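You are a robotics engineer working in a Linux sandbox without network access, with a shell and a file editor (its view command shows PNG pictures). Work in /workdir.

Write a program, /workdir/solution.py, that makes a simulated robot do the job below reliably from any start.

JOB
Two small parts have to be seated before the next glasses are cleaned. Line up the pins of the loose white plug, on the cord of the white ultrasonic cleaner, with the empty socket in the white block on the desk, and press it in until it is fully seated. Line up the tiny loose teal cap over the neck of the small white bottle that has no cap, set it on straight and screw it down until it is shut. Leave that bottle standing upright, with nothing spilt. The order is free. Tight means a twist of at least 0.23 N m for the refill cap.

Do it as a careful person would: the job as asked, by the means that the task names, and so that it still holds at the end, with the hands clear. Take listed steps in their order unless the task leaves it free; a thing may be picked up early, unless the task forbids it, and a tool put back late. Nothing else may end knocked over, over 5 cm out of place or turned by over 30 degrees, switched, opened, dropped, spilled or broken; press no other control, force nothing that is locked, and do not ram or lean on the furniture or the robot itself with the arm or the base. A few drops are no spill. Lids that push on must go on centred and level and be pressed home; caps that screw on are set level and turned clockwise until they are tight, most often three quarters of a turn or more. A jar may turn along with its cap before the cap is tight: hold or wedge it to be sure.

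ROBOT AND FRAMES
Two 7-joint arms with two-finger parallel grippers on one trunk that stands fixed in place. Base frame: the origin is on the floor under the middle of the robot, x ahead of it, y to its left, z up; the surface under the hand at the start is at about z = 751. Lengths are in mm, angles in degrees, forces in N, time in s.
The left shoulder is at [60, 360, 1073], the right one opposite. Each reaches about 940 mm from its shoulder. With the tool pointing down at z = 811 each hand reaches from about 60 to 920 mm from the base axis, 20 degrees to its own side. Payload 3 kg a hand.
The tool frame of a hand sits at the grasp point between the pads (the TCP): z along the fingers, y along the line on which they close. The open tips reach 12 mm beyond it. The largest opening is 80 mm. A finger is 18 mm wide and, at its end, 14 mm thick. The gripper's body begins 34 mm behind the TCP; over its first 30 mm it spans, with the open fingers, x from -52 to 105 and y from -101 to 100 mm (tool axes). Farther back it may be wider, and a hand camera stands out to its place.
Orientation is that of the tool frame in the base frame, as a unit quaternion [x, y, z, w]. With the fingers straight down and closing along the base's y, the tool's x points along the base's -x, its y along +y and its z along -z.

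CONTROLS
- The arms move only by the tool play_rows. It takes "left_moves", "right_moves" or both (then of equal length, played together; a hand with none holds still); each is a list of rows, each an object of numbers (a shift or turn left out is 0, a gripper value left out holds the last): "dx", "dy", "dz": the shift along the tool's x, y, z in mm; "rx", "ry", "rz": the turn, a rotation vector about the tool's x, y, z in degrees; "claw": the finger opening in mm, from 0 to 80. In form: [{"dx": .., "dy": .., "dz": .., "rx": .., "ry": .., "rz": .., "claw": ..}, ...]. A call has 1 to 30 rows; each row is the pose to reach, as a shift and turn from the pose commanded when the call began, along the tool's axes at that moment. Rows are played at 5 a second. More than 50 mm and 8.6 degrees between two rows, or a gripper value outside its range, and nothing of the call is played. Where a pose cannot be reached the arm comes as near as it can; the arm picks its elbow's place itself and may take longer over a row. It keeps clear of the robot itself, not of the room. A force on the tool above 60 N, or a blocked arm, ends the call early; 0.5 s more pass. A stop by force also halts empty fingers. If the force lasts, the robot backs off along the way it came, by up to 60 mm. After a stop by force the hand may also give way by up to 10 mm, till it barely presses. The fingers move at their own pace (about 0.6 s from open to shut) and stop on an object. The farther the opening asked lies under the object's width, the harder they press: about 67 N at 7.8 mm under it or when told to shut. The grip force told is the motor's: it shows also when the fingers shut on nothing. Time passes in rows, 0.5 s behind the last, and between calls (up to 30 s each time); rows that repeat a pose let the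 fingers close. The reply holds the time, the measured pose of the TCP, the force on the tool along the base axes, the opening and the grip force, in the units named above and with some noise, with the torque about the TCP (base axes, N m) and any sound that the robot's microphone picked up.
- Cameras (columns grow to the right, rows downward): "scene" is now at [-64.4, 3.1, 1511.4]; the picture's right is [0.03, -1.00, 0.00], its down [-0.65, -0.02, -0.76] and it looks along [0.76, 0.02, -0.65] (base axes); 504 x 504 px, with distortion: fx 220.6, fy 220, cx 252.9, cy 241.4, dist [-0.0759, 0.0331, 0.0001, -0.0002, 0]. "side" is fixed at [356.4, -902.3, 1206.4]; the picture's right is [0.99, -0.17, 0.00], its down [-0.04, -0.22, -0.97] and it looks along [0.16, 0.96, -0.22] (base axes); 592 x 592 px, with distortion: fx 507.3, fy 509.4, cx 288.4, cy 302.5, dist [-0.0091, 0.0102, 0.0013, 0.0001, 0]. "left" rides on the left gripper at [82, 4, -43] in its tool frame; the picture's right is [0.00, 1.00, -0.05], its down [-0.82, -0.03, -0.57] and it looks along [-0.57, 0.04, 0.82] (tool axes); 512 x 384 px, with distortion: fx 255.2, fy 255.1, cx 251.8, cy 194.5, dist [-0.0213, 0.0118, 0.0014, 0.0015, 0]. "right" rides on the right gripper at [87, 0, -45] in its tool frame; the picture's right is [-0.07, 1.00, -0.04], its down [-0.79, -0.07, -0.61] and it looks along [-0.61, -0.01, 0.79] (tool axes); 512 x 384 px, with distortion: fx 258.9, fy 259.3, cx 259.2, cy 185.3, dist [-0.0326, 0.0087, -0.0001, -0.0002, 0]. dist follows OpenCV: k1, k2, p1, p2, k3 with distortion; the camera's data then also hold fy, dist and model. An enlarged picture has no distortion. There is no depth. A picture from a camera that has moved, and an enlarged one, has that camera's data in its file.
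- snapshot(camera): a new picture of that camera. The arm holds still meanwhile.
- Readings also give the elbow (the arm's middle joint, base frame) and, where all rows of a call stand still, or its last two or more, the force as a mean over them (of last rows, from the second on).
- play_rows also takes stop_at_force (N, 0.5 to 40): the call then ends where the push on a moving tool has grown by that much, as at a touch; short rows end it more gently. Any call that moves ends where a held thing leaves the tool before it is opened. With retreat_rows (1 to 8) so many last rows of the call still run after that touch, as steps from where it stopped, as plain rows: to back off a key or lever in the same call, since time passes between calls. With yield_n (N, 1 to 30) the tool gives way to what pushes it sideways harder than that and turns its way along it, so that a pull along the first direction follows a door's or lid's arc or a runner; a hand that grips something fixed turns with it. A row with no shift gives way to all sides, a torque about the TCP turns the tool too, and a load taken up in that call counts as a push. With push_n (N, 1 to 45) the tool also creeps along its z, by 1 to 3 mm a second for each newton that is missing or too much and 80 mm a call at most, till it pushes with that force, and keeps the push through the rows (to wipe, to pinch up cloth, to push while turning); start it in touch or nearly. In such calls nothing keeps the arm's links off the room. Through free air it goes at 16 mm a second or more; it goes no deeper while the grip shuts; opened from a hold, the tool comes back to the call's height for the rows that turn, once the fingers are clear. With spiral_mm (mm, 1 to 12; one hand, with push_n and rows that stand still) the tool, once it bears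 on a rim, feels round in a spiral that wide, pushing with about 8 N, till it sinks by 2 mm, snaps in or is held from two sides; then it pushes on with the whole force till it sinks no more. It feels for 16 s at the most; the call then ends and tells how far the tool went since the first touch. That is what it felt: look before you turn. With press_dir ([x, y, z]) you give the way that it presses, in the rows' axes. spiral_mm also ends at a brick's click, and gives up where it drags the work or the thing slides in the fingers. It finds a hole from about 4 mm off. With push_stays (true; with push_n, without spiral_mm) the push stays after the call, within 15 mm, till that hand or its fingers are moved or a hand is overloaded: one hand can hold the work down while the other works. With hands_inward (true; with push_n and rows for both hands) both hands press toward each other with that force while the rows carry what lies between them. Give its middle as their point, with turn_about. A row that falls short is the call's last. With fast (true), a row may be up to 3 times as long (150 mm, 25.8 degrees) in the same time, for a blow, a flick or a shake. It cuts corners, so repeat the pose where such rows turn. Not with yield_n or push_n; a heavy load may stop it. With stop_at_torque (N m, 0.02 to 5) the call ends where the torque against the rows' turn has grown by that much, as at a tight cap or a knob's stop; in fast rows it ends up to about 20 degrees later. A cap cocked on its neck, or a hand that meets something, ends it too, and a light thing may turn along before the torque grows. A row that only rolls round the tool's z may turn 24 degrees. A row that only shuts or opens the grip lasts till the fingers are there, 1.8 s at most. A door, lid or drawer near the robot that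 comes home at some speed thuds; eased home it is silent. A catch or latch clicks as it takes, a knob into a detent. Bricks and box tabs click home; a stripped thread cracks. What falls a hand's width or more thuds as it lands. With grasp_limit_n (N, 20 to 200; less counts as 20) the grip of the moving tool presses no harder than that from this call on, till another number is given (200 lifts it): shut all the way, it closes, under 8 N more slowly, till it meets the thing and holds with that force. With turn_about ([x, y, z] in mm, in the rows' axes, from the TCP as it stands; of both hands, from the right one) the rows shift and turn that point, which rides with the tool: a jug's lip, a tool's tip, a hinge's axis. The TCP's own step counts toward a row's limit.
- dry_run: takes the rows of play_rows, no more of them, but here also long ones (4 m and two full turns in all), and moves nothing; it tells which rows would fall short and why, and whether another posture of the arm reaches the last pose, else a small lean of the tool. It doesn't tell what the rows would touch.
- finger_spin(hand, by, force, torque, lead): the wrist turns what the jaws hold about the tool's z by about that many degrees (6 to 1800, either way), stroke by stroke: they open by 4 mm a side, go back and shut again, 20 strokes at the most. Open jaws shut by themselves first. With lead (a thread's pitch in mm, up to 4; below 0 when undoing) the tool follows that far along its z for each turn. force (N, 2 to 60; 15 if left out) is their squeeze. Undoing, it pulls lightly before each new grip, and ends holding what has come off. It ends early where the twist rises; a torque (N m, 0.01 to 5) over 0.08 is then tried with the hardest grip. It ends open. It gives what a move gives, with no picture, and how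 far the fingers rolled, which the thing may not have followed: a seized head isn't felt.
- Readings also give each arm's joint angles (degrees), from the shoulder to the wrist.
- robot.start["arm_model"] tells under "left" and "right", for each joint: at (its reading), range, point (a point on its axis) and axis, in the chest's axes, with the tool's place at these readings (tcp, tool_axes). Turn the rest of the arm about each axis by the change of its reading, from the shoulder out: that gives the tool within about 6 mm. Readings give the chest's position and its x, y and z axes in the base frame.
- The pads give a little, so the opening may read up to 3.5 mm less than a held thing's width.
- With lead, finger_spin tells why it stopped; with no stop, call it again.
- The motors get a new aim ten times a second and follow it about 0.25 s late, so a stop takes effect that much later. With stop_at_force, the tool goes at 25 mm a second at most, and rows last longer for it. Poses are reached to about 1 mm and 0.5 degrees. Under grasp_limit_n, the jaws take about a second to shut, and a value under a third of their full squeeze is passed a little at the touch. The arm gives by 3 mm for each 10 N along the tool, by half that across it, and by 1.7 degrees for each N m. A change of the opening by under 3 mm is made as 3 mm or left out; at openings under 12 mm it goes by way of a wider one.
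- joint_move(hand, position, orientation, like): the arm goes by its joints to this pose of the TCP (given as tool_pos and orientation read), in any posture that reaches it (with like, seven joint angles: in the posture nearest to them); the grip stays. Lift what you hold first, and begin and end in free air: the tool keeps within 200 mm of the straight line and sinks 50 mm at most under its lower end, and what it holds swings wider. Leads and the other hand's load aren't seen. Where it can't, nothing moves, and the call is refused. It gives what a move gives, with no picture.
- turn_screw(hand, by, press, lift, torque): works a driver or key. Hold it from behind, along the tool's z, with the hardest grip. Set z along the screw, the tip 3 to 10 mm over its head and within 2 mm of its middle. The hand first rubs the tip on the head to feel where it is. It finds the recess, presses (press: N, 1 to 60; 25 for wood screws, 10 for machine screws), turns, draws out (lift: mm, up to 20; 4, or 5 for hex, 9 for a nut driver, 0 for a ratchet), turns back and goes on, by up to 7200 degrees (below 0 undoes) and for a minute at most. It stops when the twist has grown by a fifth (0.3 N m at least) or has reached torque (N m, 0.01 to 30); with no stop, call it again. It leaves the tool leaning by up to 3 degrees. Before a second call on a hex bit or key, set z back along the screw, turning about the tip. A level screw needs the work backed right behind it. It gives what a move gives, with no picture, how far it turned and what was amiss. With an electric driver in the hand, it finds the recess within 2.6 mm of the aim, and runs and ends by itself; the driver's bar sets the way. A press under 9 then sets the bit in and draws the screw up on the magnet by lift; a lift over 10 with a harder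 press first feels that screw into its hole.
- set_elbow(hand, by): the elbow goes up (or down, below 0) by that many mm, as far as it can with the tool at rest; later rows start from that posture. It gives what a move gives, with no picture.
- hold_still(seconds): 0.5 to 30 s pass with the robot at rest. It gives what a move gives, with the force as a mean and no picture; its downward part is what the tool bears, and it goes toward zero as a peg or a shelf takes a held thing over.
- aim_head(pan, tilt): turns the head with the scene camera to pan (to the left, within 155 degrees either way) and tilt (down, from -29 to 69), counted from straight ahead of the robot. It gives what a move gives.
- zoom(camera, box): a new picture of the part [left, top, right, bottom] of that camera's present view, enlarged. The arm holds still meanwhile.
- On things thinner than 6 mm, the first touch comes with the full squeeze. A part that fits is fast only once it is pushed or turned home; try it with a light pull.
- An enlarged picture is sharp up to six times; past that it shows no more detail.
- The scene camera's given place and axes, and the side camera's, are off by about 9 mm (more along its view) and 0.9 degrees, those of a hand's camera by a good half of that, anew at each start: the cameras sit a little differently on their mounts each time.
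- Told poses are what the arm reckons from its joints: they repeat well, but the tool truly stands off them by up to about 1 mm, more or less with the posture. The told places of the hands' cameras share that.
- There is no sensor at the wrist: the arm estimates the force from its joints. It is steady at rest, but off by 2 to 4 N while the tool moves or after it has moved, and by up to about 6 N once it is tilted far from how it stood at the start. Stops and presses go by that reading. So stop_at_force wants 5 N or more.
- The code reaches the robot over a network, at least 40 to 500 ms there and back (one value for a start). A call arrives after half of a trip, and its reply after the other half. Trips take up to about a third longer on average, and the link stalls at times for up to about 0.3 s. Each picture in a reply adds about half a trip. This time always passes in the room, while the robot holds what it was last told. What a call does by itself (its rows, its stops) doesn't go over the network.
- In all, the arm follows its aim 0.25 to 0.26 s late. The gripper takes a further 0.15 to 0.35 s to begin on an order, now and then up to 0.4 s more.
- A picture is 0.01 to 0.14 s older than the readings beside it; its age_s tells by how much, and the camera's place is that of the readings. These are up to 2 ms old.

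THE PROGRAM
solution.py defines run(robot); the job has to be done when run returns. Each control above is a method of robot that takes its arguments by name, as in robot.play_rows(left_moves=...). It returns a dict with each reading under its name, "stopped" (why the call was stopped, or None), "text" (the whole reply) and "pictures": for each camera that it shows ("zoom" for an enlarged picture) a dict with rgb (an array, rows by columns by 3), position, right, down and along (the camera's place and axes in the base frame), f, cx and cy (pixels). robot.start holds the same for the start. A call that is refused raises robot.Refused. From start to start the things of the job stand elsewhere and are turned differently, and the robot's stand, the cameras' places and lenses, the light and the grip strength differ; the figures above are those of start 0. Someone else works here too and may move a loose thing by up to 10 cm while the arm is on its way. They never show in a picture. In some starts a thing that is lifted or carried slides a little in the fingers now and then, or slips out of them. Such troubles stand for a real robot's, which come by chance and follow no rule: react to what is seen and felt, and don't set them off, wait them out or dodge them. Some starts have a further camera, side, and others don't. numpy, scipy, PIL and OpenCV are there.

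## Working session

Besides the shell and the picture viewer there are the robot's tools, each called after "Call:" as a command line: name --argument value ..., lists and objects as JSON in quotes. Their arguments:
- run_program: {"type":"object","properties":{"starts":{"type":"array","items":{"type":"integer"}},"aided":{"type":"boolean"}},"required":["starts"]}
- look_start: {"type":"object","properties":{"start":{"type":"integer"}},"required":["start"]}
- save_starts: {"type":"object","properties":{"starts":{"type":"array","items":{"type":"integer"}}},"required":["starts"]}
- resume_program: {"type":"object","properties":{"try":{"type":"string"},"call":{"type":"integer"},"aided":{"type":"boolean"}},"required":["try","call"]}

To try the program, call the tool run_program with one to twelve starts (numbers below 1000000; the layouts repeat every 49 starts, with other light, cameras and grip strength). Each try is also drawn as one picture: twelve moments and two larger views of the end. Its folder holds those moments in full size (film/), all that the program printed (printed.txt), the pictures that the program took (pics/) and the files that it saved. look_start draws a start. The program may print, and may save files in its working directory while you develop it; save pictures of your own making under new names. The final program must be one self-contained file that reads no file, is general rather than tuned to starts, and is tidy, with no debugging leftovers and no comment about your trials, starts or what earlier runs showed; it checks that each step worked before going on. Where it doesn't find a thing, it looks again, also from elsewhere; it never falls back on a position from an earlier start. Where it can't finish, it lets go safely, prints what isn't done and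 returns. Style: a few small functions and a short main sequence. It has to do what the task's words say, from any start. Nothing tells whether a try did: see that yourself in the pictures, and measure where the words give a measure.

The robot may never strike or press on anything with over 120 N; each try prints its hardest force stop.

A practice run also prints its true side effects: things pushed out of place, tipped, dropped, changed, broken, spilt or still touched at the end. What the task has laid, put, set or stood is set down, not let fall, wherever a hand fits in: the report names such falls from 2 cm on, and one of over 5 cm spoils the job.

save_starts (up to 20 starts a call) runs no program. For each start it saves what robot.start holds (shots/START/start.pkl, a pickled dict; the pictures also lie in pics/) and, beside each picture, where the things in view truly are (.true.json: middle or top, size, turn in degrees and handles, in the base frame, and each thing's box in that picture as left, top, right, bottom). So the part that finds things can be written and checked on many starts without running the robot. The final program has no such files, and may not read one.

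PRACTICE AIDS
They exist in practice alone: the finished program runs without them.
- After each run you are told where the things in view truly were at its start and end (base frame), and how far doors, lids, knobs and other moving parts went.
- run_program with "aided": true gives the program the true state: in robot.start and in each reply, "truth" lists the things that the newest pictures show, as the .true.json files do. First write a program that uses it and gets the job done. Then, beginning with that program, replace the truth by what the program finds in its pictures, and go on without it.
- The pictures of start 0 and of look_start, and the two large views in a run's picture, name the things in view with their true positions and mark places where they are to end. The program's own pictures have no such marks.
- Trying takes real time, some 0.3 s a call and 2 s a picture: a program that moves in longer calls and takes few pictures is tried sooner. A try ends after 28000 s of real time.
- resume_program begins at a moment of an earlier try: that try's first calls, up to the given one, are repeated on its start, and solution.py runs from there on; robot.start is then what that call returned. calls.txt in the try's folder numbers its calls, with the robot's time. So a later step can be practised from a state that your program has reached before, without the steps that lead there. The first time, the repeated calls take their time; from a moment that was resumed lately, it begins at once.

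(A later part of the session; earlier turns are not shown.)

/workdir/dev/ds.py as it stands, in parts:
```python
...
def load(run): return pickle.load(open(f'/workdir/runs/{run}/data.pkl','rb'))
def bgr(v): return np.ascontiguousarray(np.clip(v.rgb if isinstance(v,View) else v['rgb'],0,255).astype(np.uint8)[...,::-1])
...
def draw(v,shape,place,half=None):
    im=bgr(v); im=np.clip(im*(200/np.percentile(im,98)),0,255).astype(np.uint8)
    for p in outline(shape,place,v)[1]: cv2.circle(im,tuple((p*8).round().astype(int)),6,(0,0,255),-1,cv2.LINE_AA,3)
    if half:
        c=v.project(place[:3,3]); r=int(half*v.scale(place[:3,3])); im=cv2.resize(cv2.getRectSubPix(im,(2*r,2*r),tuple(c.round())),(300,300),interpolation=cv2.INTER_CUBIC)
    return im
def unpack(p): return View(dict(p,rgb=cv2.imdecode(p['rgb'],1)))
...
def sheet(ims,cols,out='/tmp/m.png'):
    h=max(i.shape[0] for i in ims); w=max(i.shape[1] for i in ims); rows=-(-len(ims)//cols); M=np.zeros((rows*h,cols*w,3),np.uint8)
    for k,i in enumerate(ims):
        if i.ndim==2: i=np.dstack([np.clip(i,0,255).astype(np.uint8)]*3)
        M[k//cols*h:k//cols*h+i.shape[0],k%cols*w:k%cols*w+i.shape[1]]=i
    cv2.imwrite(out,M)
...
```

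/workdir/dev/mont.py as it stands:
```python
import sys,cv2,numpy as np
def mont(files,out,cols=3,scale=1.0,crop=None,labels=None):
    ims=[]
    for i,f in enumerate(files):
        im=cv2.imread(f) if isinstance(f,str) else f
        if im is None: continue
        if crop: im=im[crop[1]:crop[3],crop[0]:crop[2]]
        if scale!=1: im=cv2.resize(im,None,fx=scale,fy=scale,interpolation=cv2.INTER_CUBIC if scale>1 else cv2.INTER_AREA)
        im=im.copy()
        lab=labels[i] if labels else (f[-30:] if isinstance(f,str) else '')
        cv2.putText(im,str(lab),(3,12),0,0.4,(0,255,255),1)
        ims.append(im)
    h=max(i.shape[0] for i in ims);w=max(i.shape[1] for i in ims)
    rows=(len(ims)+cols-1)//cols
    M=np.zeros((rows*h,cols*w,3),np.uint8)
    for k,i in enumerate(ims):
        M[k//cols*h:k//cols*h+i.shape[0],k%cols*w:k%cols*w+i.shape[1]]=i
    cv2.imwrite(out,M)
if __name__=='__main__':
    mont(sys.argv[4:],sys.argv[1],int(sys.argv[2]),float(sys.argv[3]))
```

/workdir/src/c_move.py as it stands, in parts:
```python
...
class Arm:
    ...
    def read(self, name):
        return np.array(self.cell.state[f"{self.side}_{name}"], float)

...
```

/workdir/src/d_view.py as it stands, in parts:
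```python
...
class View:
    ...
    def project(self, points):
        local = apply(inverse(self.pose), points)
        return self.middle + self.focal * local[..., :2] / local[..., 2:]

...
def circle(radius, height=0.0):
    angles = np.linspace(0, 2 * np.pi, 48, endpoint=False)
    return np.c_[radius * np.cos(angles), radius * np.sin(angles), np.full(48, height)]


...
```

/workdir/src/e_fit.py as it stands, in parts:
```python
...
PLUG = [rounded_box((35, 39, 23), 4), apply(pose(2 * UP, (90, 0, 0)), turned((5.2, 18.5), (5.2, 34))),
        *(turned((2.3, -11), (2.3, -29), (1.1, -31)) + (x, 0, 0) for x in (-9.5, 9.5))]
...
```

```bash
cd /workdir && for s in 38 0 3 4; do echo == $s; grep -v "survey\|measure\|find_bottle\|trace_cord" runs/036_start$s/log.txt | cut -c1-240; done
```

```text
== 38
#86 fit_plug Fit(0.52 [384.2 149.4 758.5] z[-0.31 -0.95  0.08] h-109) 4 
#104 fit_plug Fit(1.18 [586.5  17.3 772.7] z[ 0.41 -0.23  0.88] h-120) 4 
#109 unwinding -152.53 off 68 score 37 cleaner [604.0, 268.0, 785.0] 
#109 plan_plugging Plan(2.56 left [ 23.  32.  10. 107.  -7.  44.   7.] [ 754.2 -133.7  826.5] z[ 0.9  -0.04 -0.44] h-3)  
  confirm plug 0.96 [-0.2  -0.28 -0.53] [-0.11 -0.28 -0.49]
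  confirm plug 0.97 [-0.51 -0.24 -0.72] [-0.59 -0.43 -0.54]
#128 take_plug   
  in hand 0.97 [ 1.6   0.09 -1.63] [-0.52 -0.12 -0.3 ]
  near 203.9 [725.7, -131.4, 826.8] F [-0.4, 0.8, -2.2] gap 36.0 ([743.0, -132.0, 823.0], -93.0, 90) ([783.0, -135.0, 823.0], -93.0, 90)
  touch 12.0 207.0 [740.6, -133.1, 826.6] F [0.0, -1.1, -1.7] gap 36.0 ([758.0, -133.0, 823.0], -93.0, 90)
  in 7.4 208.7 [745.2, -133.2, 826.7] F [-4.8, 0.6, 1.2] gap 36.0 ([762.0, -134.0, 823.0], -93.0, 90)
  press with left [ 677.1 -129.9  824.4] z[ 0.99 -0.05 -0.09] h-3 [[  53.   57.   -8.   86. -123.   56.  -26.]
 [  46.   69.   -8.   64. -122.   47.  -34.]]
  touch [-32.17   0.    80.34] 222.1 [727.9, -132.4, 824.8] F [-1.3, 1.0, 0.4] gap 0.0 ([763.0, -134.0, 824.0], -92.0, 88)
  press 15 [-30.71  -1.13  79.74] 225.2 [729.3, -133.6, 824.2] F [-14.4, 4.6, 0.0] gap 0.0 ([764.0, -134.0, 823.0], -91.0, 89)
   #148 play_ l 228.3 [734.7, -133.7, 823.3] F [-28.6, 12.3, 3.9] Tz 0.1 0.0 gap 0.0 6.0 [  48.   65.   -8.   71. -123.   50.  -31.] {'push_n': 30} ['heard: snap']
  press 30 [-25.3   -0.92  78.94] 228.3 [734.7, -133.7, 823.3] F [-28.6, 12.3, 3.9] gap 0.0 ([769.0, -135.0, 823.0], -91.0, 90)
  press 45 [-24.81  -0.57  78.97] 231.4 [735.2, -133.4, 823.3] F [-45.0, 21.1, 7.7] gap 0.0 ([770.0, -134.0, 823.0], -92.0, 90)
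  after 233.5 [694.6, -129.8, 826.8] F [1.2, 1.2, -0.8] gap 0.0 ([770.0, -134.0, 823.0], -92.0, 90) ([783.0, -135.0, 823.0], -93.0, 90)
CLEANER moved [0. 0. 0.]
== 0
#76 fit_plug Fit(1.12 [599.5 -14.7 782.2] z[ 0.21 -0.22  0.95] h42) 4 
#81 unwinding -307.63 off -8 score 75 cleaner [622.0, 183.0, 794.0] 
#81 plan_plugging   
#81 unwinding -307.63 off -8 score 75 cleaner [622.0, 183.0, 794.0] 
#81 plan_shifting Plan(-0.55 right [ 26.  31.   7. 107.  -9.  43. -92.] [ 615.2 -218.3  832.3] z[ 0.21  0.74 -0.64] h74)  
  confirm plug 0.91 [ 0.36 -0.9   1.04] [-0.78  0.87 -0.15]
  confirm plug 0.87 [ 0.38 -0.63  1.01] [ 0.96  3.49 -0.18]
#102 take_plug FAILED the fingers missed what they should take
failed the fingers missed what they should take
#125 fit_plug Fit(1.13 [436.8 -12.3 777.8] z[-0.1  -0.66  0.74] h20) 4 
#130 unwinding 433.59 off 104 score 19 cleaner [572.0, 154.0, 794.0] 
#130 plan_plugging   
#130 unwinding 433.59 off 104 score 19 cleaner [572.0, 154.0, 794.0] 
#130 plan_shifting Plan(-2.16 right [  2.  17.  26. 145. 108.  36.  20.] [ 638.8 -132.3  852.6] z[-0.1  -0.41 -0.91] h76)  (16s)
  confirm plug 0.31 [ 1.78 -0.29  0.39] [ 1.66  4.49 -2.83]
#139 take_plug FAILED the plug is no longer where it was seen
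failed the plug is no longer where it was seen
#163 fit_plug Fit(1.13 [446.7   9.7 778.1] z[-0.28 -0.61  0.74] h10) 4 
#168 unwinding 443.50 off 95 score 17 cleaner [572.0, 154.0, 794.0] 
#168 plan_plugging   
#168 unwinding 443.50 off 95 score 17 cleaner [572.0, 154.0, 794.0] 
#168 plan_shifting   (18s)
#168 take_plug FAILED no arm can get there
failed no arm can get there
CLEANER moved [-50. -29.   0.]
== 3
#81 fit_plug Fit(0.53 [ 503.5 -112.9  767.7] z[ 0.95 -0.32  0.03] h-7) 4 
#97 fit_plug Fit(1.20 [570.8  -6.1 777.7] z[ 0.17 -0.39  0.91] h-157) 4 
#102 unwinding 248.38 off 13 score 98 cleaner [640.0, 261.0, 790.0] 
#102 plan_plugging Plan(2.36 right [ 45.  30. -10. 111.   6.  40.  98.] [ 819.8 -128.5  831.1] z[ 0.9   0.03 -0.44] h2)  
  confirm plug 0.95 [-0.37  1.02  0.72] [ 0.64 -0.35 -0.1 ]
  confirm plug 0.95 [-0.04  1.01  0.32] [0.36 0.41 0.31]
#121 take_plug   
failed what the hand carried slipped out or got caught
#147 fit_plug Fit(0.43 [ 509.2 -111.1  762.1] z[-0.16 -0.81  0.57] h-140) 4 
#163 fit_plug Fit(1.18 [584.6 -14.2 777.5] z[ 0.19 -0.37  0.91] h-153) 4 
#168 unwinding 244.21 off 31 score 84 cleaner [640.0, 261.0, 790.0] 
#168 plan_plugging Plan(2.50 right [ 52.  32. -17. 108.  -0.  42. 100.] [ 820.3 -128.5  831.9] z[ 0.83  0.02 -0.56] h2)  
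  confirm plug 0.93 [-0.57  0.75  0.68] [-0.21  0.17 -0.14]
  confirm plug 0.94 [-0.25  0.61  0.07] [-0.55  0.15  0.4 ]
#187 take_plug   
  in hand 0.94 [-0.12  0.9  -0.25] [-0.66  0.23 -0.23]
  near 252.0 [792.8, -129.2, 831.3] F [-2.0, 0.0, 0.6] gap 36.1 ([809.0, -129.0, 827.0], -89.0, 91) ([849.0, -127.0, 827.0], -88.0, 90)
  touch 12.4 254.9 [807.6, -128.3, 831.3] F [-2.8, 0.6, 1.3] gap 36.1 ([824.0, -128.0, 827.0], -89.0, 91)
  in 7.4 256.7 [812.6, -128.1, 831.5] F [-9.0, 3.0, 1.2] gap 36.1 ([829.0, -128.0, 827.0], -89.0, 91)
  press with right [ 743.7 -130.7  833.1] z[ 0.91  0.03 -0.42] h2 [[  18.   42.    2.  102. -147.   32.  -22.]
 [  16.   54.    1.   80. -142.   22.  -30.]]
  touch [-34.09   0.34  79.43] 271.0 [792.6, -129.0, 832.5] F [-1.8, 1.2, -0.3] gap 0.0 ([829.0, -128.0, 827.0], -90.0, 90)
  press 15 [-32.65   1.65  78.63] 273.9 [794.0, -127.6, 831.7] F [-14.6, -0.6, 2.2] gap 0.0 ([830.0, -128.0, 828.0], -89.0, 89)
   #207 play_ r 276.9 [799.7, -125.5, 830.3] F [-29.3, -0.2, 2.1] Tz -0.07 0.09 gap 0.0 0.1 [  17.   50.    1.   87. -144.   25.  -28.] {'push_n': 30} ['heard: snap']
  press 30 [-26.92   3.65  77.18] 276.9 [799.7, -125.5, 830.3] F [-29.3, -0.2, 2.1] gap 0.0 ([835.0, -128.0, 827.0], -88.0, 90)
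  press 45 [-26.98   6.49  73.98] 279.9 [799.6, -122.7, 827.2] F [-45.5, -1.9, 0.6] gap 0.0 ([835.0, -128.0, 827.0], -88.0, 90)
  after 281.8 [763.2, -136.6, 838.0] F [-0.3, 1.3, 2.2] gap 0.0 ([835.0, -128.0, 827.0], -88.0, 90) ([849.0, -127.0, 827.0], -88.0, 90)
CLEANER moved [0. 0. 0.]
== 4
#81 fit_plug Fit(1.09 [783.2 -14.7 771.3] z[0.09 0.46 0.88] h-10) 4 
#87 unwinding -261.98 off 61 score 45 cleaner [720.0, 235.0, 787.0] 
#87 plan_plugging Plan(0.56 right [  -5.   56.   36.   84.  -30.   31. -195.] [ 875.2 -166.5  828.6] z[ 0.64 -0.02 -0.77] h178)  
#87 unwinding -261.98 off 61 score 45 cleaner [720.0, 235.0, 787.0] 
#87 plan_shifting Plan(-0.41 right [ -17.   67.   55.   82.  -57.   40. -183.] [689.2 -78.2 847.1] z[ 0.05 -0.42 -0.91] h-83)  
  confirm plug 0.93 [-0.23  0.77  0.68] [2.84 0.91 0.84]
  confirm plug 0.94 [0.25 0.9  0.03] [0.86 5.6  0.65]
#107 take_plug   
failed what the hand carried slipped out or got caught
#136 fit_plug Fit(1.22 [734.6 -20.1 772.2] z[0.34 0.33 0.88] h-44) 4 
#141 unwinding -228.10 off 63 score 71 cleaner [720.0, 235.0, 787.0] 
#141 plan_plugging Plan(2.46 right [  -0.   48.   30.   91.  -27.   36. -186.] [ 874.5 -166.5  827.9] z[ 0.74 -0.03 -0.67] h178)  
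  confirm plug 0.95 [0.16 0.93 2.35] [0.66 0.1  0.14]
  confirm plug 0.89 [0.55 1.17 1.38] [ 0.62  0.87 -0.07]
#160 take_plug   
  in hand 0.94 [-0.37  0.46  0.59] [-2.53 -0.05  0.3 ]
  near 242.0 [848.0, -165.9, 827.4] F [1.5, -0.3, -0.1] gap 36.2 ([863.0, -166.0, 825.0], -91.0, 92) ([902.0, -167.0, 824.0], -92.0, 90)
  touch 10.6 245.0 [864.3, -166.4, 825.9] F [5.8, -0.7, -1.9] gap 36.2 ([879.0, -167.0, 824.0], -91.0, 92)
  in 8.2 246.6 [866.7, -166.5, 826.0] F [-7.1, -2.6, -0.7] gap 36.2 ([882.0, -167.0, 824.0], -91.0, 92)
  press with right [ 796.3 -163.6  824.3] z[ 1.   -0.04 -0.09] h-2 [[  53.   62.  -39.   94. -141.   41.   10.]
 [  41.   71.  -38.   70. -138.   32.    4.]]
  touch [-31.77   1.08  80.42] 266.1 [847.5, -164.4, 824.7] F [5.7, 0.4, 2.1] gap 0.0 ([882.0, -167.0, 824.0], -92.0, 91)
  press 15 [-28.37   1.28  79.54] 269.1 [850.9, -164.3, 823.8] F [-15.1, -0.9, 5.8] gap 0.0 ([885.0, -166.0, 824.0], -93.0, 90)
   #182 play_ r 272.0 [854.3, -165.1, 824.1] F [-30.4, -2.9, 10.6] Tz 0.1 0.06 gap 0.0 13.4 [  44.   67.  -36.   78. -140.   36.    4.] {'push_n': 30} ['heard: snap']
  press 30 [-24.94   0.61  79.87] 272.0 [854.3, -165.1, 824.1] F [-30.4, -2.9, 10.6] gap 0.0 ([888.0, -167.0, 824.0], -92.0, 90)
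  press 45 [-24.84   0.62  79.81] 275.0 [854.4, -165.1, 824.0] F [-44.8, -4.6, 14.0] gap 0.0 ([888.0, -167.0, 824.0], -92.0, 90)
  after 276.9 [814.2, -164.1, 825.1] F [6.6, -1.7, 1.2] gap 0.0 ([888.0, -167.0, 824.0], -92.0, 90) ([902.0, -167.0, 824.0], -92.0, 90)
CLEANER moved [0. 0. 0.]
```

```bash
cd /workdir && grep -n "#9[0-9] \|#10[0-9] " runs/036_start0/long.txt | cut -c1-190; cat > /tmp/c.py <<'EOF'
exec(open('/workdir/dev/ds.py').read())
D=load('036_start0')
def uniq(L): return [x for i,x in enumerate(L) if i==0 or x!=L[i-1]]
print(uniq([t['centre'] for t in D['truth']['ultrasonic cleaner']]))
print(uniq([t['centre']+[t['yaw'],t['tilt']] for t in D['truth']['ultrasonic cleaner plug']]))
ims=[draw(unpack(e['view']),PLUG,e['seen']) for e in D['take']]
for e in D['cord'][1:2]:
    for v in map(unpack,e['views'][:3]):
        im=bgr(v); im=np.clip(im*(200/np.percentile(im,98)),0,255).astype(np.uint8)
        for p in v.project(e['r'][::3]): cv2.circle(im,tuple(p.round().astype(int)),1,(0,0,255),-1)
        ims.append(im)
sheet([cv2.resize(i,None,fx=.85,fy=.85) for i in ims],3)
EOF
python /tmp/c.py
```

```text
100:   #90 play_ r 116.4 [598.3, -13.8, 821.0] F [0.9, -1.0, -0.8] Tz -0.02 0.14 gap 60.0 0.0 [ 25.  36.   8. 106. -12.  38. -91.]  
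101:   #91 play_ r 117.6 [599.3, -14.2, 821.7] F [-1.2, 0.8, 0.2] Tz -0.04 -0.02 gap 60.0 0.1 [ 25.  36.   8. 106. -12.  39. -91.]  
102:   #92 play_ r 118.8 [599.2, -14.0, 820.9] F [1.8, 1.2, -0.5] Tz -0.04 0.23 gap 60.0 0.1 [ 25.  36.   8. 106. -12.  38. -90.]  
103:   #93 play_ r 119.9 [599.1, -15.4, 821.7] F [-0.3, 0.8, 0.3] Tz -0.04 0.18 gap 60.0 0.0 [ 25.  36.   8. 106. -12.  38. -91.]  
104:   #94 zoom right
106:   #95 play_ r 122.2 [599.3, -14.7, 788.7] F [0.3, -0.8, 1.9] Tz -0.04 0.26 gap 60.0 0.1 [ 25.  40.   8. 105. -12.  36. -90.] {'stop_at_force': 12} 
107:   #96 play_ r 123.0 [600.4, -14.4, 790.2] F [-0.9, -0.8, 0.9] Tz -0.04 0.19 gap 60.0 0.1 [ 25.  40.   8. 105. -12.  36. -90.]  
108:   #97 play_ r 124.1 [599.3, -15.2, 788.9] F [0.8, 0.7, -0.1] Tz -0.05 0.22 gap 60.0 0.1 [ 26.  40.   8. 105. -12.  36. -90.]  
109:   #98 play_ r 125.3 [600.5, -15.4, 789.4] F [-0.4, 0.3, 0.9] Tz -0.04 0.04 gap 60.0 0.1 [ 25.  40.   8. 105. -12.  36. -90.]  
110:   #99 play_ r 126.5 [599.7, -14.4, 789.0] F [-0.7, -0.3, 0.1] Tz -0.05 0.11 gap 60.0 0.2 [ 25.  40.   8. 105. -13.  36. -90.]  
111:   #100 play_ r 128.0 [599.5, -15.3, 789.3] F [-0.7, -0.2, -0.2] Tz -0.04 0.09 gap 0.0 45.6 [ 25.  40.   8. 105. -13.  36. -90.]  
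112:   #101 play_ r 129.6 [599.7, -15.1, 788.9] F [-1.1, -1.2, 0.9] Tz -0.05 0.13 gap 60.1 0.0 [ 26.  40.   8. 105. -13.  35. -90.]  
113:   #102 play_ r 131.6 [597.4, -11.5, 863.8] F [-0.2, -1.0, -1.0] Tz -0.04 -0.04 gap 60.1 0.3 [ 24.  32.  10. 106. -11.  43. -91.]  
114:#102 take_plug FAILED the fingers missed what they should take
116:   #103 joint r 133.3 [539.9, -71.0, 958.9] F [1.1, 1.2, -1.7] Tz -0.06 -0.12 gap 60.3 0.5 [ 17.  13.  16. 119. -12.  54. -86.]  
117:   #104 joint r 134.8 [488.0, -172.5, 1039.1] F [0.9, 1.0, 0.6] Tz -0.1 0.01 gap 60.1 0.1 [ 15.  -8.  13. 131. -14.  64. -73.]  ['heard: thud']
118:   #105 joint r 136.4 [476.8, -312.0, 1056.2] F [0.2, -1.3, -0.6] Tz -0.06 -0.01 gap 60.1 0.1 [  0. -14.  12. 135. -13.  72. -47.]  
119:   #106 joint r 137.7 [459.0, -438.2, 1093.5] F [1.2, -1.2, 1.0] Tz -0.07 0.0 gap 60.1 0.0 [-11. -18.   4. 133.  -9.  78. -22.]  
120:   #107 joint r 139.0 [399.6, -480.0, 1200.0] F [-0.5, 0.4, 0.1] Tz -0.04 0.03 gap 60.1 0.0 [ -9. -36.  -8. 134.  -5.  82. -14.]  
121:   #108 zoom scene
122:   #109 joint r 140.3 [466.2, -353.8, 1117.6] F [0.2, -0.8, 0.7] Tz -0.11 -0.01 gap 60.1 0.0 [ -1. -26.  -1. 137.   6.  70. -23.]  
[[622.0, 183.0, 794.0], [601.0, 166.0, 794.0], [572.0, 154.0, 794.0]]
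[[597.0, -12.0, 773.0, -139.0, 18], [619.0, -48.0, 771.0, -147.0, 36], [621.0, -48.0, 771.0, -148.0, 36], [621.0, -47.0, 772.0, -138.0, 42], [613.0, -45.0, 772.0, -106.0, 40], [600.0, 28.0, 786.0, -153.0, 37], [521.0, -47.0, 897.0, -118.0, 50], [437.0, -7.0, 770.0, -171.0, 42], [438.0, -6.0, 770.0, -172.0, 42], [447.0, 20.0, 767.0, 166.0, 45], [448.0, 20.0, 767.0, 165.0, 45], [449.0, 16.0, 771.0, 176.0, 43]]
```

View /tmp/m.png

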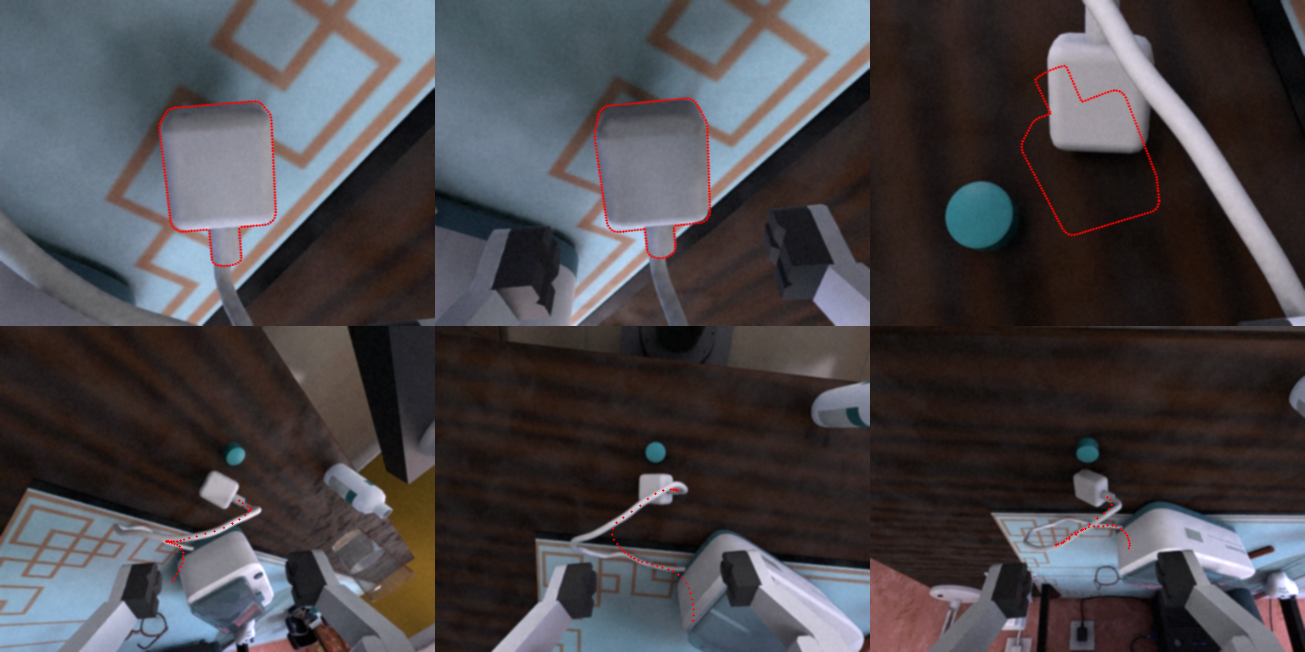

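```bash
cd /workdir && ls -la . src dev && wc -l src/* && cat src/a_head.py src/b_arm.py
```

```text
.:
total 92
drwxr-xr-x  8 agent agent  4096 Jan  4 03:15 .
drwxr-xr-x 22 root  root   4096 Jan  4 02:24 ..
drwxr-xr-x  2 agent agent  4096 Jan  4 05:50 dev
drwxr-xr-x  2 agent agent  4096 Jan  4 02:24 pics
drwxr-xr-x 69 agent agent  4096 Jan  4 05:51 runs
drwxr-xr-x 62 agent agent  4096 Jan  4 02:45 shots
-rw-r--r--  1 agent agent 61409 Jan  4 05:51 solution.py
drwxr-xr-x  2 agent agent  4096 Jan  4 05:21 src
drwxr-xr-x  3 agent agent  4096 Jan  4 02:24 start0

dev:
total 176
drwxr-xr-x 2 agent agent 4096 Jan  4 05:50 .
drwxr-xr-x 8 agent agent 4096 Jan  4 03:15 ..
-rw-r--r-- 1 agent agent 5622 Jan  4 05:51 aid.py
-rw-r--r-- 1 agent agent 1298 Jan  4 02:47 base0.py
-rw-r--r-- 1 agent agent 2552 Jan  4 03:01 base1.py
-rw-r--r-- 1 agent agent 3229 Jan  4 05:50 cord0.pkl
-rw-r--r-- 1 agent agent 3229 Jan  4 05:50 cord1.pkl
-rw-r--r-- 1 agent agent 3229 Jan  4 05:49 cord13.pkl
-rw-r--r-- 1 agent agent 3229 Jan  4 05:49 cord23.pkl
-rw-r--r-- 1 agent agent 3229 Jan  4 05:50 cord3.pkl
-rw-r--r-- 1 agent agent 3229 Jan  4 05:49 cord33.pkl
-rw-r--r-- 1 agent agent 3229 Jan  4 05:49 cord34.pkl
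-rw-r--r-- 1 agent agent 3229 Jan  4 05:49 cord35.pkl
-rw-r--r-- 1 agent agent 3229 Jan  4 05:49 cord36.pkl
-rw-r--r-- 1 agent agent 3229 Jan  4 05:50 cord38.pkl
-rw-r--r-- 1 agent agent 3229 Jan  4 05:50 cord4.pkl
-rw-r--r-- 1 agent agent 3229 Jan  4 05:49 cord40.pkl
-rw-r--r-- 1 agent agent 3229 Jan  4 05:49 cord42.pkl
-rw-r--r-- 1 agent agent 3229 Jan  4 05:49 cord45.pkl
-rw-r--r-- 1 agent agent 3229 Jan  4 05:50 cord46.pkl
-rw-r--r-- 1 agent agent 3229 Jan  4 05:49 cord8.pkl
-rw-r--r-- 1 agent agent 3229 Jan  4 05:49 cord9.pkl
-rw-r--r-- 1 agent agent 1651 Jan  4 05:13 ds.py
-rw-r--r-- 1 agent agent 1889 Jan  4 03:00 kin0.py
-rw-r--r-- 1 agent agent  434 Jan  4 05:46 last.py
-rw-r--r-- 1 agent agent 1581 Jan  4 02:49 layout.py
-rwxr-xr-x 1 agent agent  111 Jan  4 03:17 mk.sh
-rwxr-xr-x 1 agent agent  283 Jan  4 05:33 mkr.sh
-rw-r--r-- 1 agent agent  940 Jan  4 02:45 mont.py
-rw-r--r-- 1 agent agent 1453 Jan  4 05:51 off.py
-rw-r--r-- 1 agent agent 1618 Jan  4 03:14 ov.py
-rw-r--r-- 1 agent agent  807 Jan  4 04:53 sum.py
-rw-r--r-- 1 agent agent  256 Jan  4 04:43 t1.py
-rw-r--r-- 1 agent agent 1293 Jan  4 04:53 t2.py
-rw-r--r-- 1 agent agent  364 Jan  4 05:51 t3.py
-rw-r--r-- 1 agent agent  766 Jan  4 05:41 t4.py
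-rw-r--r-- 1 agent agent 4367 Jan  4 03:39 t_cap.py
-rw-r--r-- 1 agent agent 2243 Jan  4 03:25 t_help.py
-rw-r--r-- 1 agent agent 2246 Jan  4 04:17 t_hook.py
-rw-r--r-- 1 agent agent 2051 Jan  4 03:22 t_plug.py
-rw-r--r-- 1 agent agent 3809 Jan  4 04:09 t_two.py
-rw-r--r-- 1 agent agent  950 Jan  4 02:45 truth.py

src:
total 80
drwxr-xr-x 2 agent agent  4096 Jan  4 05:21 .
drwxr-xr-x 8 agent agent  4096 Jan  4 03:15 ..
-rw-r--r-- 1 agent agent  2383 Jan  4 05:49 a_head.py
-rw-r--r-- 1 agent agent  3545 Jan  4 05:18 b_arm.py
-rw-r--r-- 1 agent agent 13962 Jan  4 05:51 c_move.py
-rw-r--r-- 1 agent agent  3737 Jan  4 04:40 d_view.py
-rw-r--r-- 1 agent agent  5552 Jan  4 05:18 e_fit.py
-rw-r--r-- 1 agent agent  8764 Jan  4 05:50 f_find.py
-rw-r--r-- 1 agent agent  8056 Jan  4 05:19 g_cap.py
-rw-r--r-- 1 agent agent  5228 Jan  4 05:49 h_plug.py
-rw-r--r-- 1 agent agent  4196 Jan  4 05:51 i_plugging.py
   84 src/a_head.py
   63 src/b_arm.py
  271 src/c_move.py
   83 src/d_view.py
   99 src/e_fit.py
  167 src/f_find.py
  174 src/g_cap.py
   91 src/h_plug.py
   96 src/i_plugging.py
 1128 total
"""Screw the cap on the refill bottle and plug in the ultrasonic cleaner.

Lengths are in mm and angles in degrees; a pose is a 4 x 4 matrix in the base frame.
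"""
import contextlib
import itertools
from collections import namedtuple

import cv2
import numpy as np
from scipy import ndimage
from scipy.optimize import least_squares
from scipy.spatial.distance import cdist
from scipy.spatial.transform import Rotation
from scipy.stats import binom

UP = np.array([0.0, 0.0, 1.0])
TEAL, WHITE = (-1, 1, 0), (1, 1, -1)
PLUG_CLAW = 60
CORD_OUTLET, CORD_LENGTH = (-165, 292, 16), 380
RNG = np.random.default_rng(0)
SEEDS = np.array([(-a, 20, a, 110, b, 40, c) for a in (-40, 0, 40) for b in (-90, 0, 90) for c in (-130, 40)], float)

Plan = namedtuple("Plan", "worth arm route postures")
Fit = namedtuple("Fit", "share place")


class Failed(Exception):
    """A step could not be done."""


# ---------------------------------------------------------------- geometry

def unit(v):
    return v / np.maximum(np.linalg.norm(v, axis=-1, keepdims=True), 1e-9)


def length(v):
    return np.linalg.norm(v, axis=-1)


def pose(place=(0, 0, 0), turn=(0, 0, 0)):
    """Pose (or a stack of poses) from a place and a rotation vector."""
    place, turn = np.broadcast_arrays(np.asarray(place, float), np.asarray(turn, float))
    T = np.tile(np.eye(4), place.shape[:-1] + (1, 1))
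    T[..., :3, :3] = Rotation.from_rotvec(np.radians(turn)).as_matrix()
    T[..., :3, 3] = place
    return T


def turn_of(T):
    return np.degrees(Rotation.from_matrix(T[..., :3, :3]).as_rotvec())


def inverse(T):
    return np.linalg.inv(T)


def apply(T, points):
    points = np.asarray(points, float)
    if points.ndim == 1:
        return T[..., :3, :3] @ points + T[..., :3, 3]
    return points @ np.swapaxes(T[..., :3, :3], -1, -2) + T[..., None, :3, 3]


def shifted(T, by):
    return pose(by) @ T


def tool_pose(place, heading, lean=0.0):
    """Fingers down with the camera towards heading, then the fingers swung that way by lean."""
    return pose(place, (0, 0, heading)) @ pose(turn=(0, -lean, 0)) @ pose(turn=(180, 0, 0))


def heading_of(tool):
    return np.degrees(np.arctan2(tool[0, 1], -tool[1, 1]))


def between(A, B, shares):
    """Poses on the straight way from A to B."""
    step = inverse(A) @ B
    return [A @ pose(step[..., :3, 3] * s, turn_of(step) * s) for s in shares]


# ---------------------------------------------------------------- arm model and planning

class Kinematics:
    """One arm as a chain of joints, wrapped in spheres. Works on stacks of postures."""

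    def __init__(self, model, chest, camera):
        self.zero = np.array(model["at"])
        self.low, self.high = np.array(model["range"]).T
        self.points = np.array(model["point"]) + chest
        self.axes = unit(np.array(model["axis"]))
        self.cross = np.cross(np.eye(3), self.axes[:, None])
        self.tool = pose(np.array(model["tcp"]) + chest, turn_of(np.array(model["tool_axes"]).T))
        shoulder, elbow, wrist = self.points[[1, 3, 4]]
        back = self.axes[4] * np.sign(self.axes[4] @ (elbow - wrist))
        forearm = ((0, 0, 58), (0, 65, 62), (70, 88, 42), (130, 80, 42), (190, 40, 62), (250, 0, 65), (320, 0, 68))
        self.links = [(4, wrist + b * back + s * self.axes[5], r) for b, s, r in forearm] + [
            (2, elbow, 95), (2, (shoulder + elbow) / 2, 90),
            (0, shoulder, 125), (0, shoulder - 140 * UP, 90), (0, shoulder - 280 * UP, 105)]
        self.hand = np.array(
            [(0, y, -53, 21) for y in np.linspace(-82, 82, 9)] + [(0, y, -80, 30) for y in np.linspace(-75, 75, 7)]
            + [(-38, y, z, 18) for y in (-12, 12) for z in (-54, -72)]
            + [(*apply(camera, (0, 0, -15)), 22), (60, 0, -78, 16)]
            + [(0, 88, -105, 16), (0, 0, -128, 50), (0, -62, -122, 32), (0, 0, -190, 56), (0, 0, -245, 56)])

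    def chain(self, Q):
        """The motion of each link away from the model's posture."""
        a = np.radians(Q - self.zero)[..., None, None]
        R = np.eye(3) + np.sin(a) * self.cross + (1 - np.cos(a)) * (self.cross @ self.cross)
        T = np.tile(np.eye(4), Q.shape + (1, 1))
        T[..., :3, :3] = R
        T[..., :3, 3] = self.points - np.einsum("bjkl,jl->bjk", R, self.points)
        for j in range(1, 7):
            T[:, j] = T[:, j - 1] @ T[:, j]
        return T

    def solve(self, Q, goals, steps=40):
        """Postures near Q that reach the goals, and which of them do."""
        for _ in range(steps):
            T = self.chain(Q)
            tool = T[:, 6] @ self.tool
            miss = np.c_[(goals[..., :3, 3] - tool[:, :3, 3]) / 300,
                         np.radians(turn_of(goals[..., :3, :3] @ tool[:, :3, :3].swapaxes(1, 2)))]
            axes = np.einsum("bjkl,jl->bjk", T[..., :3, :3], self.axes)
            points = np.einsum("bjkl,jl->bjk", T[..., :3, :3], self.points) + T[..., :3, 3]
            J = np.concatenate([np.cross(axes, tool[:, None, :3, 3] - points) / 300, axes], 2)
            step = np.degrees(J @ np.linalg.solve(J.swapaxes(1, 2) @ J + 1e-3 * np.eye(6), miss[..., None]))[..., 0]
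            Q = np.clip(Q + step / np.maximum(1, length(step) / 40)[:, None], self.low + 2, self.high - 2)
        return Q, length(miss) < 2e-3

    def hand_spheres(self, claw):
        """Centres and radii in the tool frame. The fingertips are left out, as they go among the things."""
        hand = np.array([(0, claw / 2 + 14, -22, 13), (0, -claw / 2 - 14, -22, 13), *self.hand])
        return hand[:, :3], hand[:, 3]

    def spheres(self, Q, claw):
        T, (hand, radii) = self.chain(Q), self.hand_spheres(claw)
        centres = [apply(T[:, 6] @ self.tool, hand)] + [apply(T[:, j], [c]) for j, c, _ in self.links]
        return np.concatenate(centres, 1), np.r_[radii, [r for _, _, r in self.links]]

    def slack(self, Q):
        return np.minimum(Q - self.low, self.high - Q).min(-1)
```

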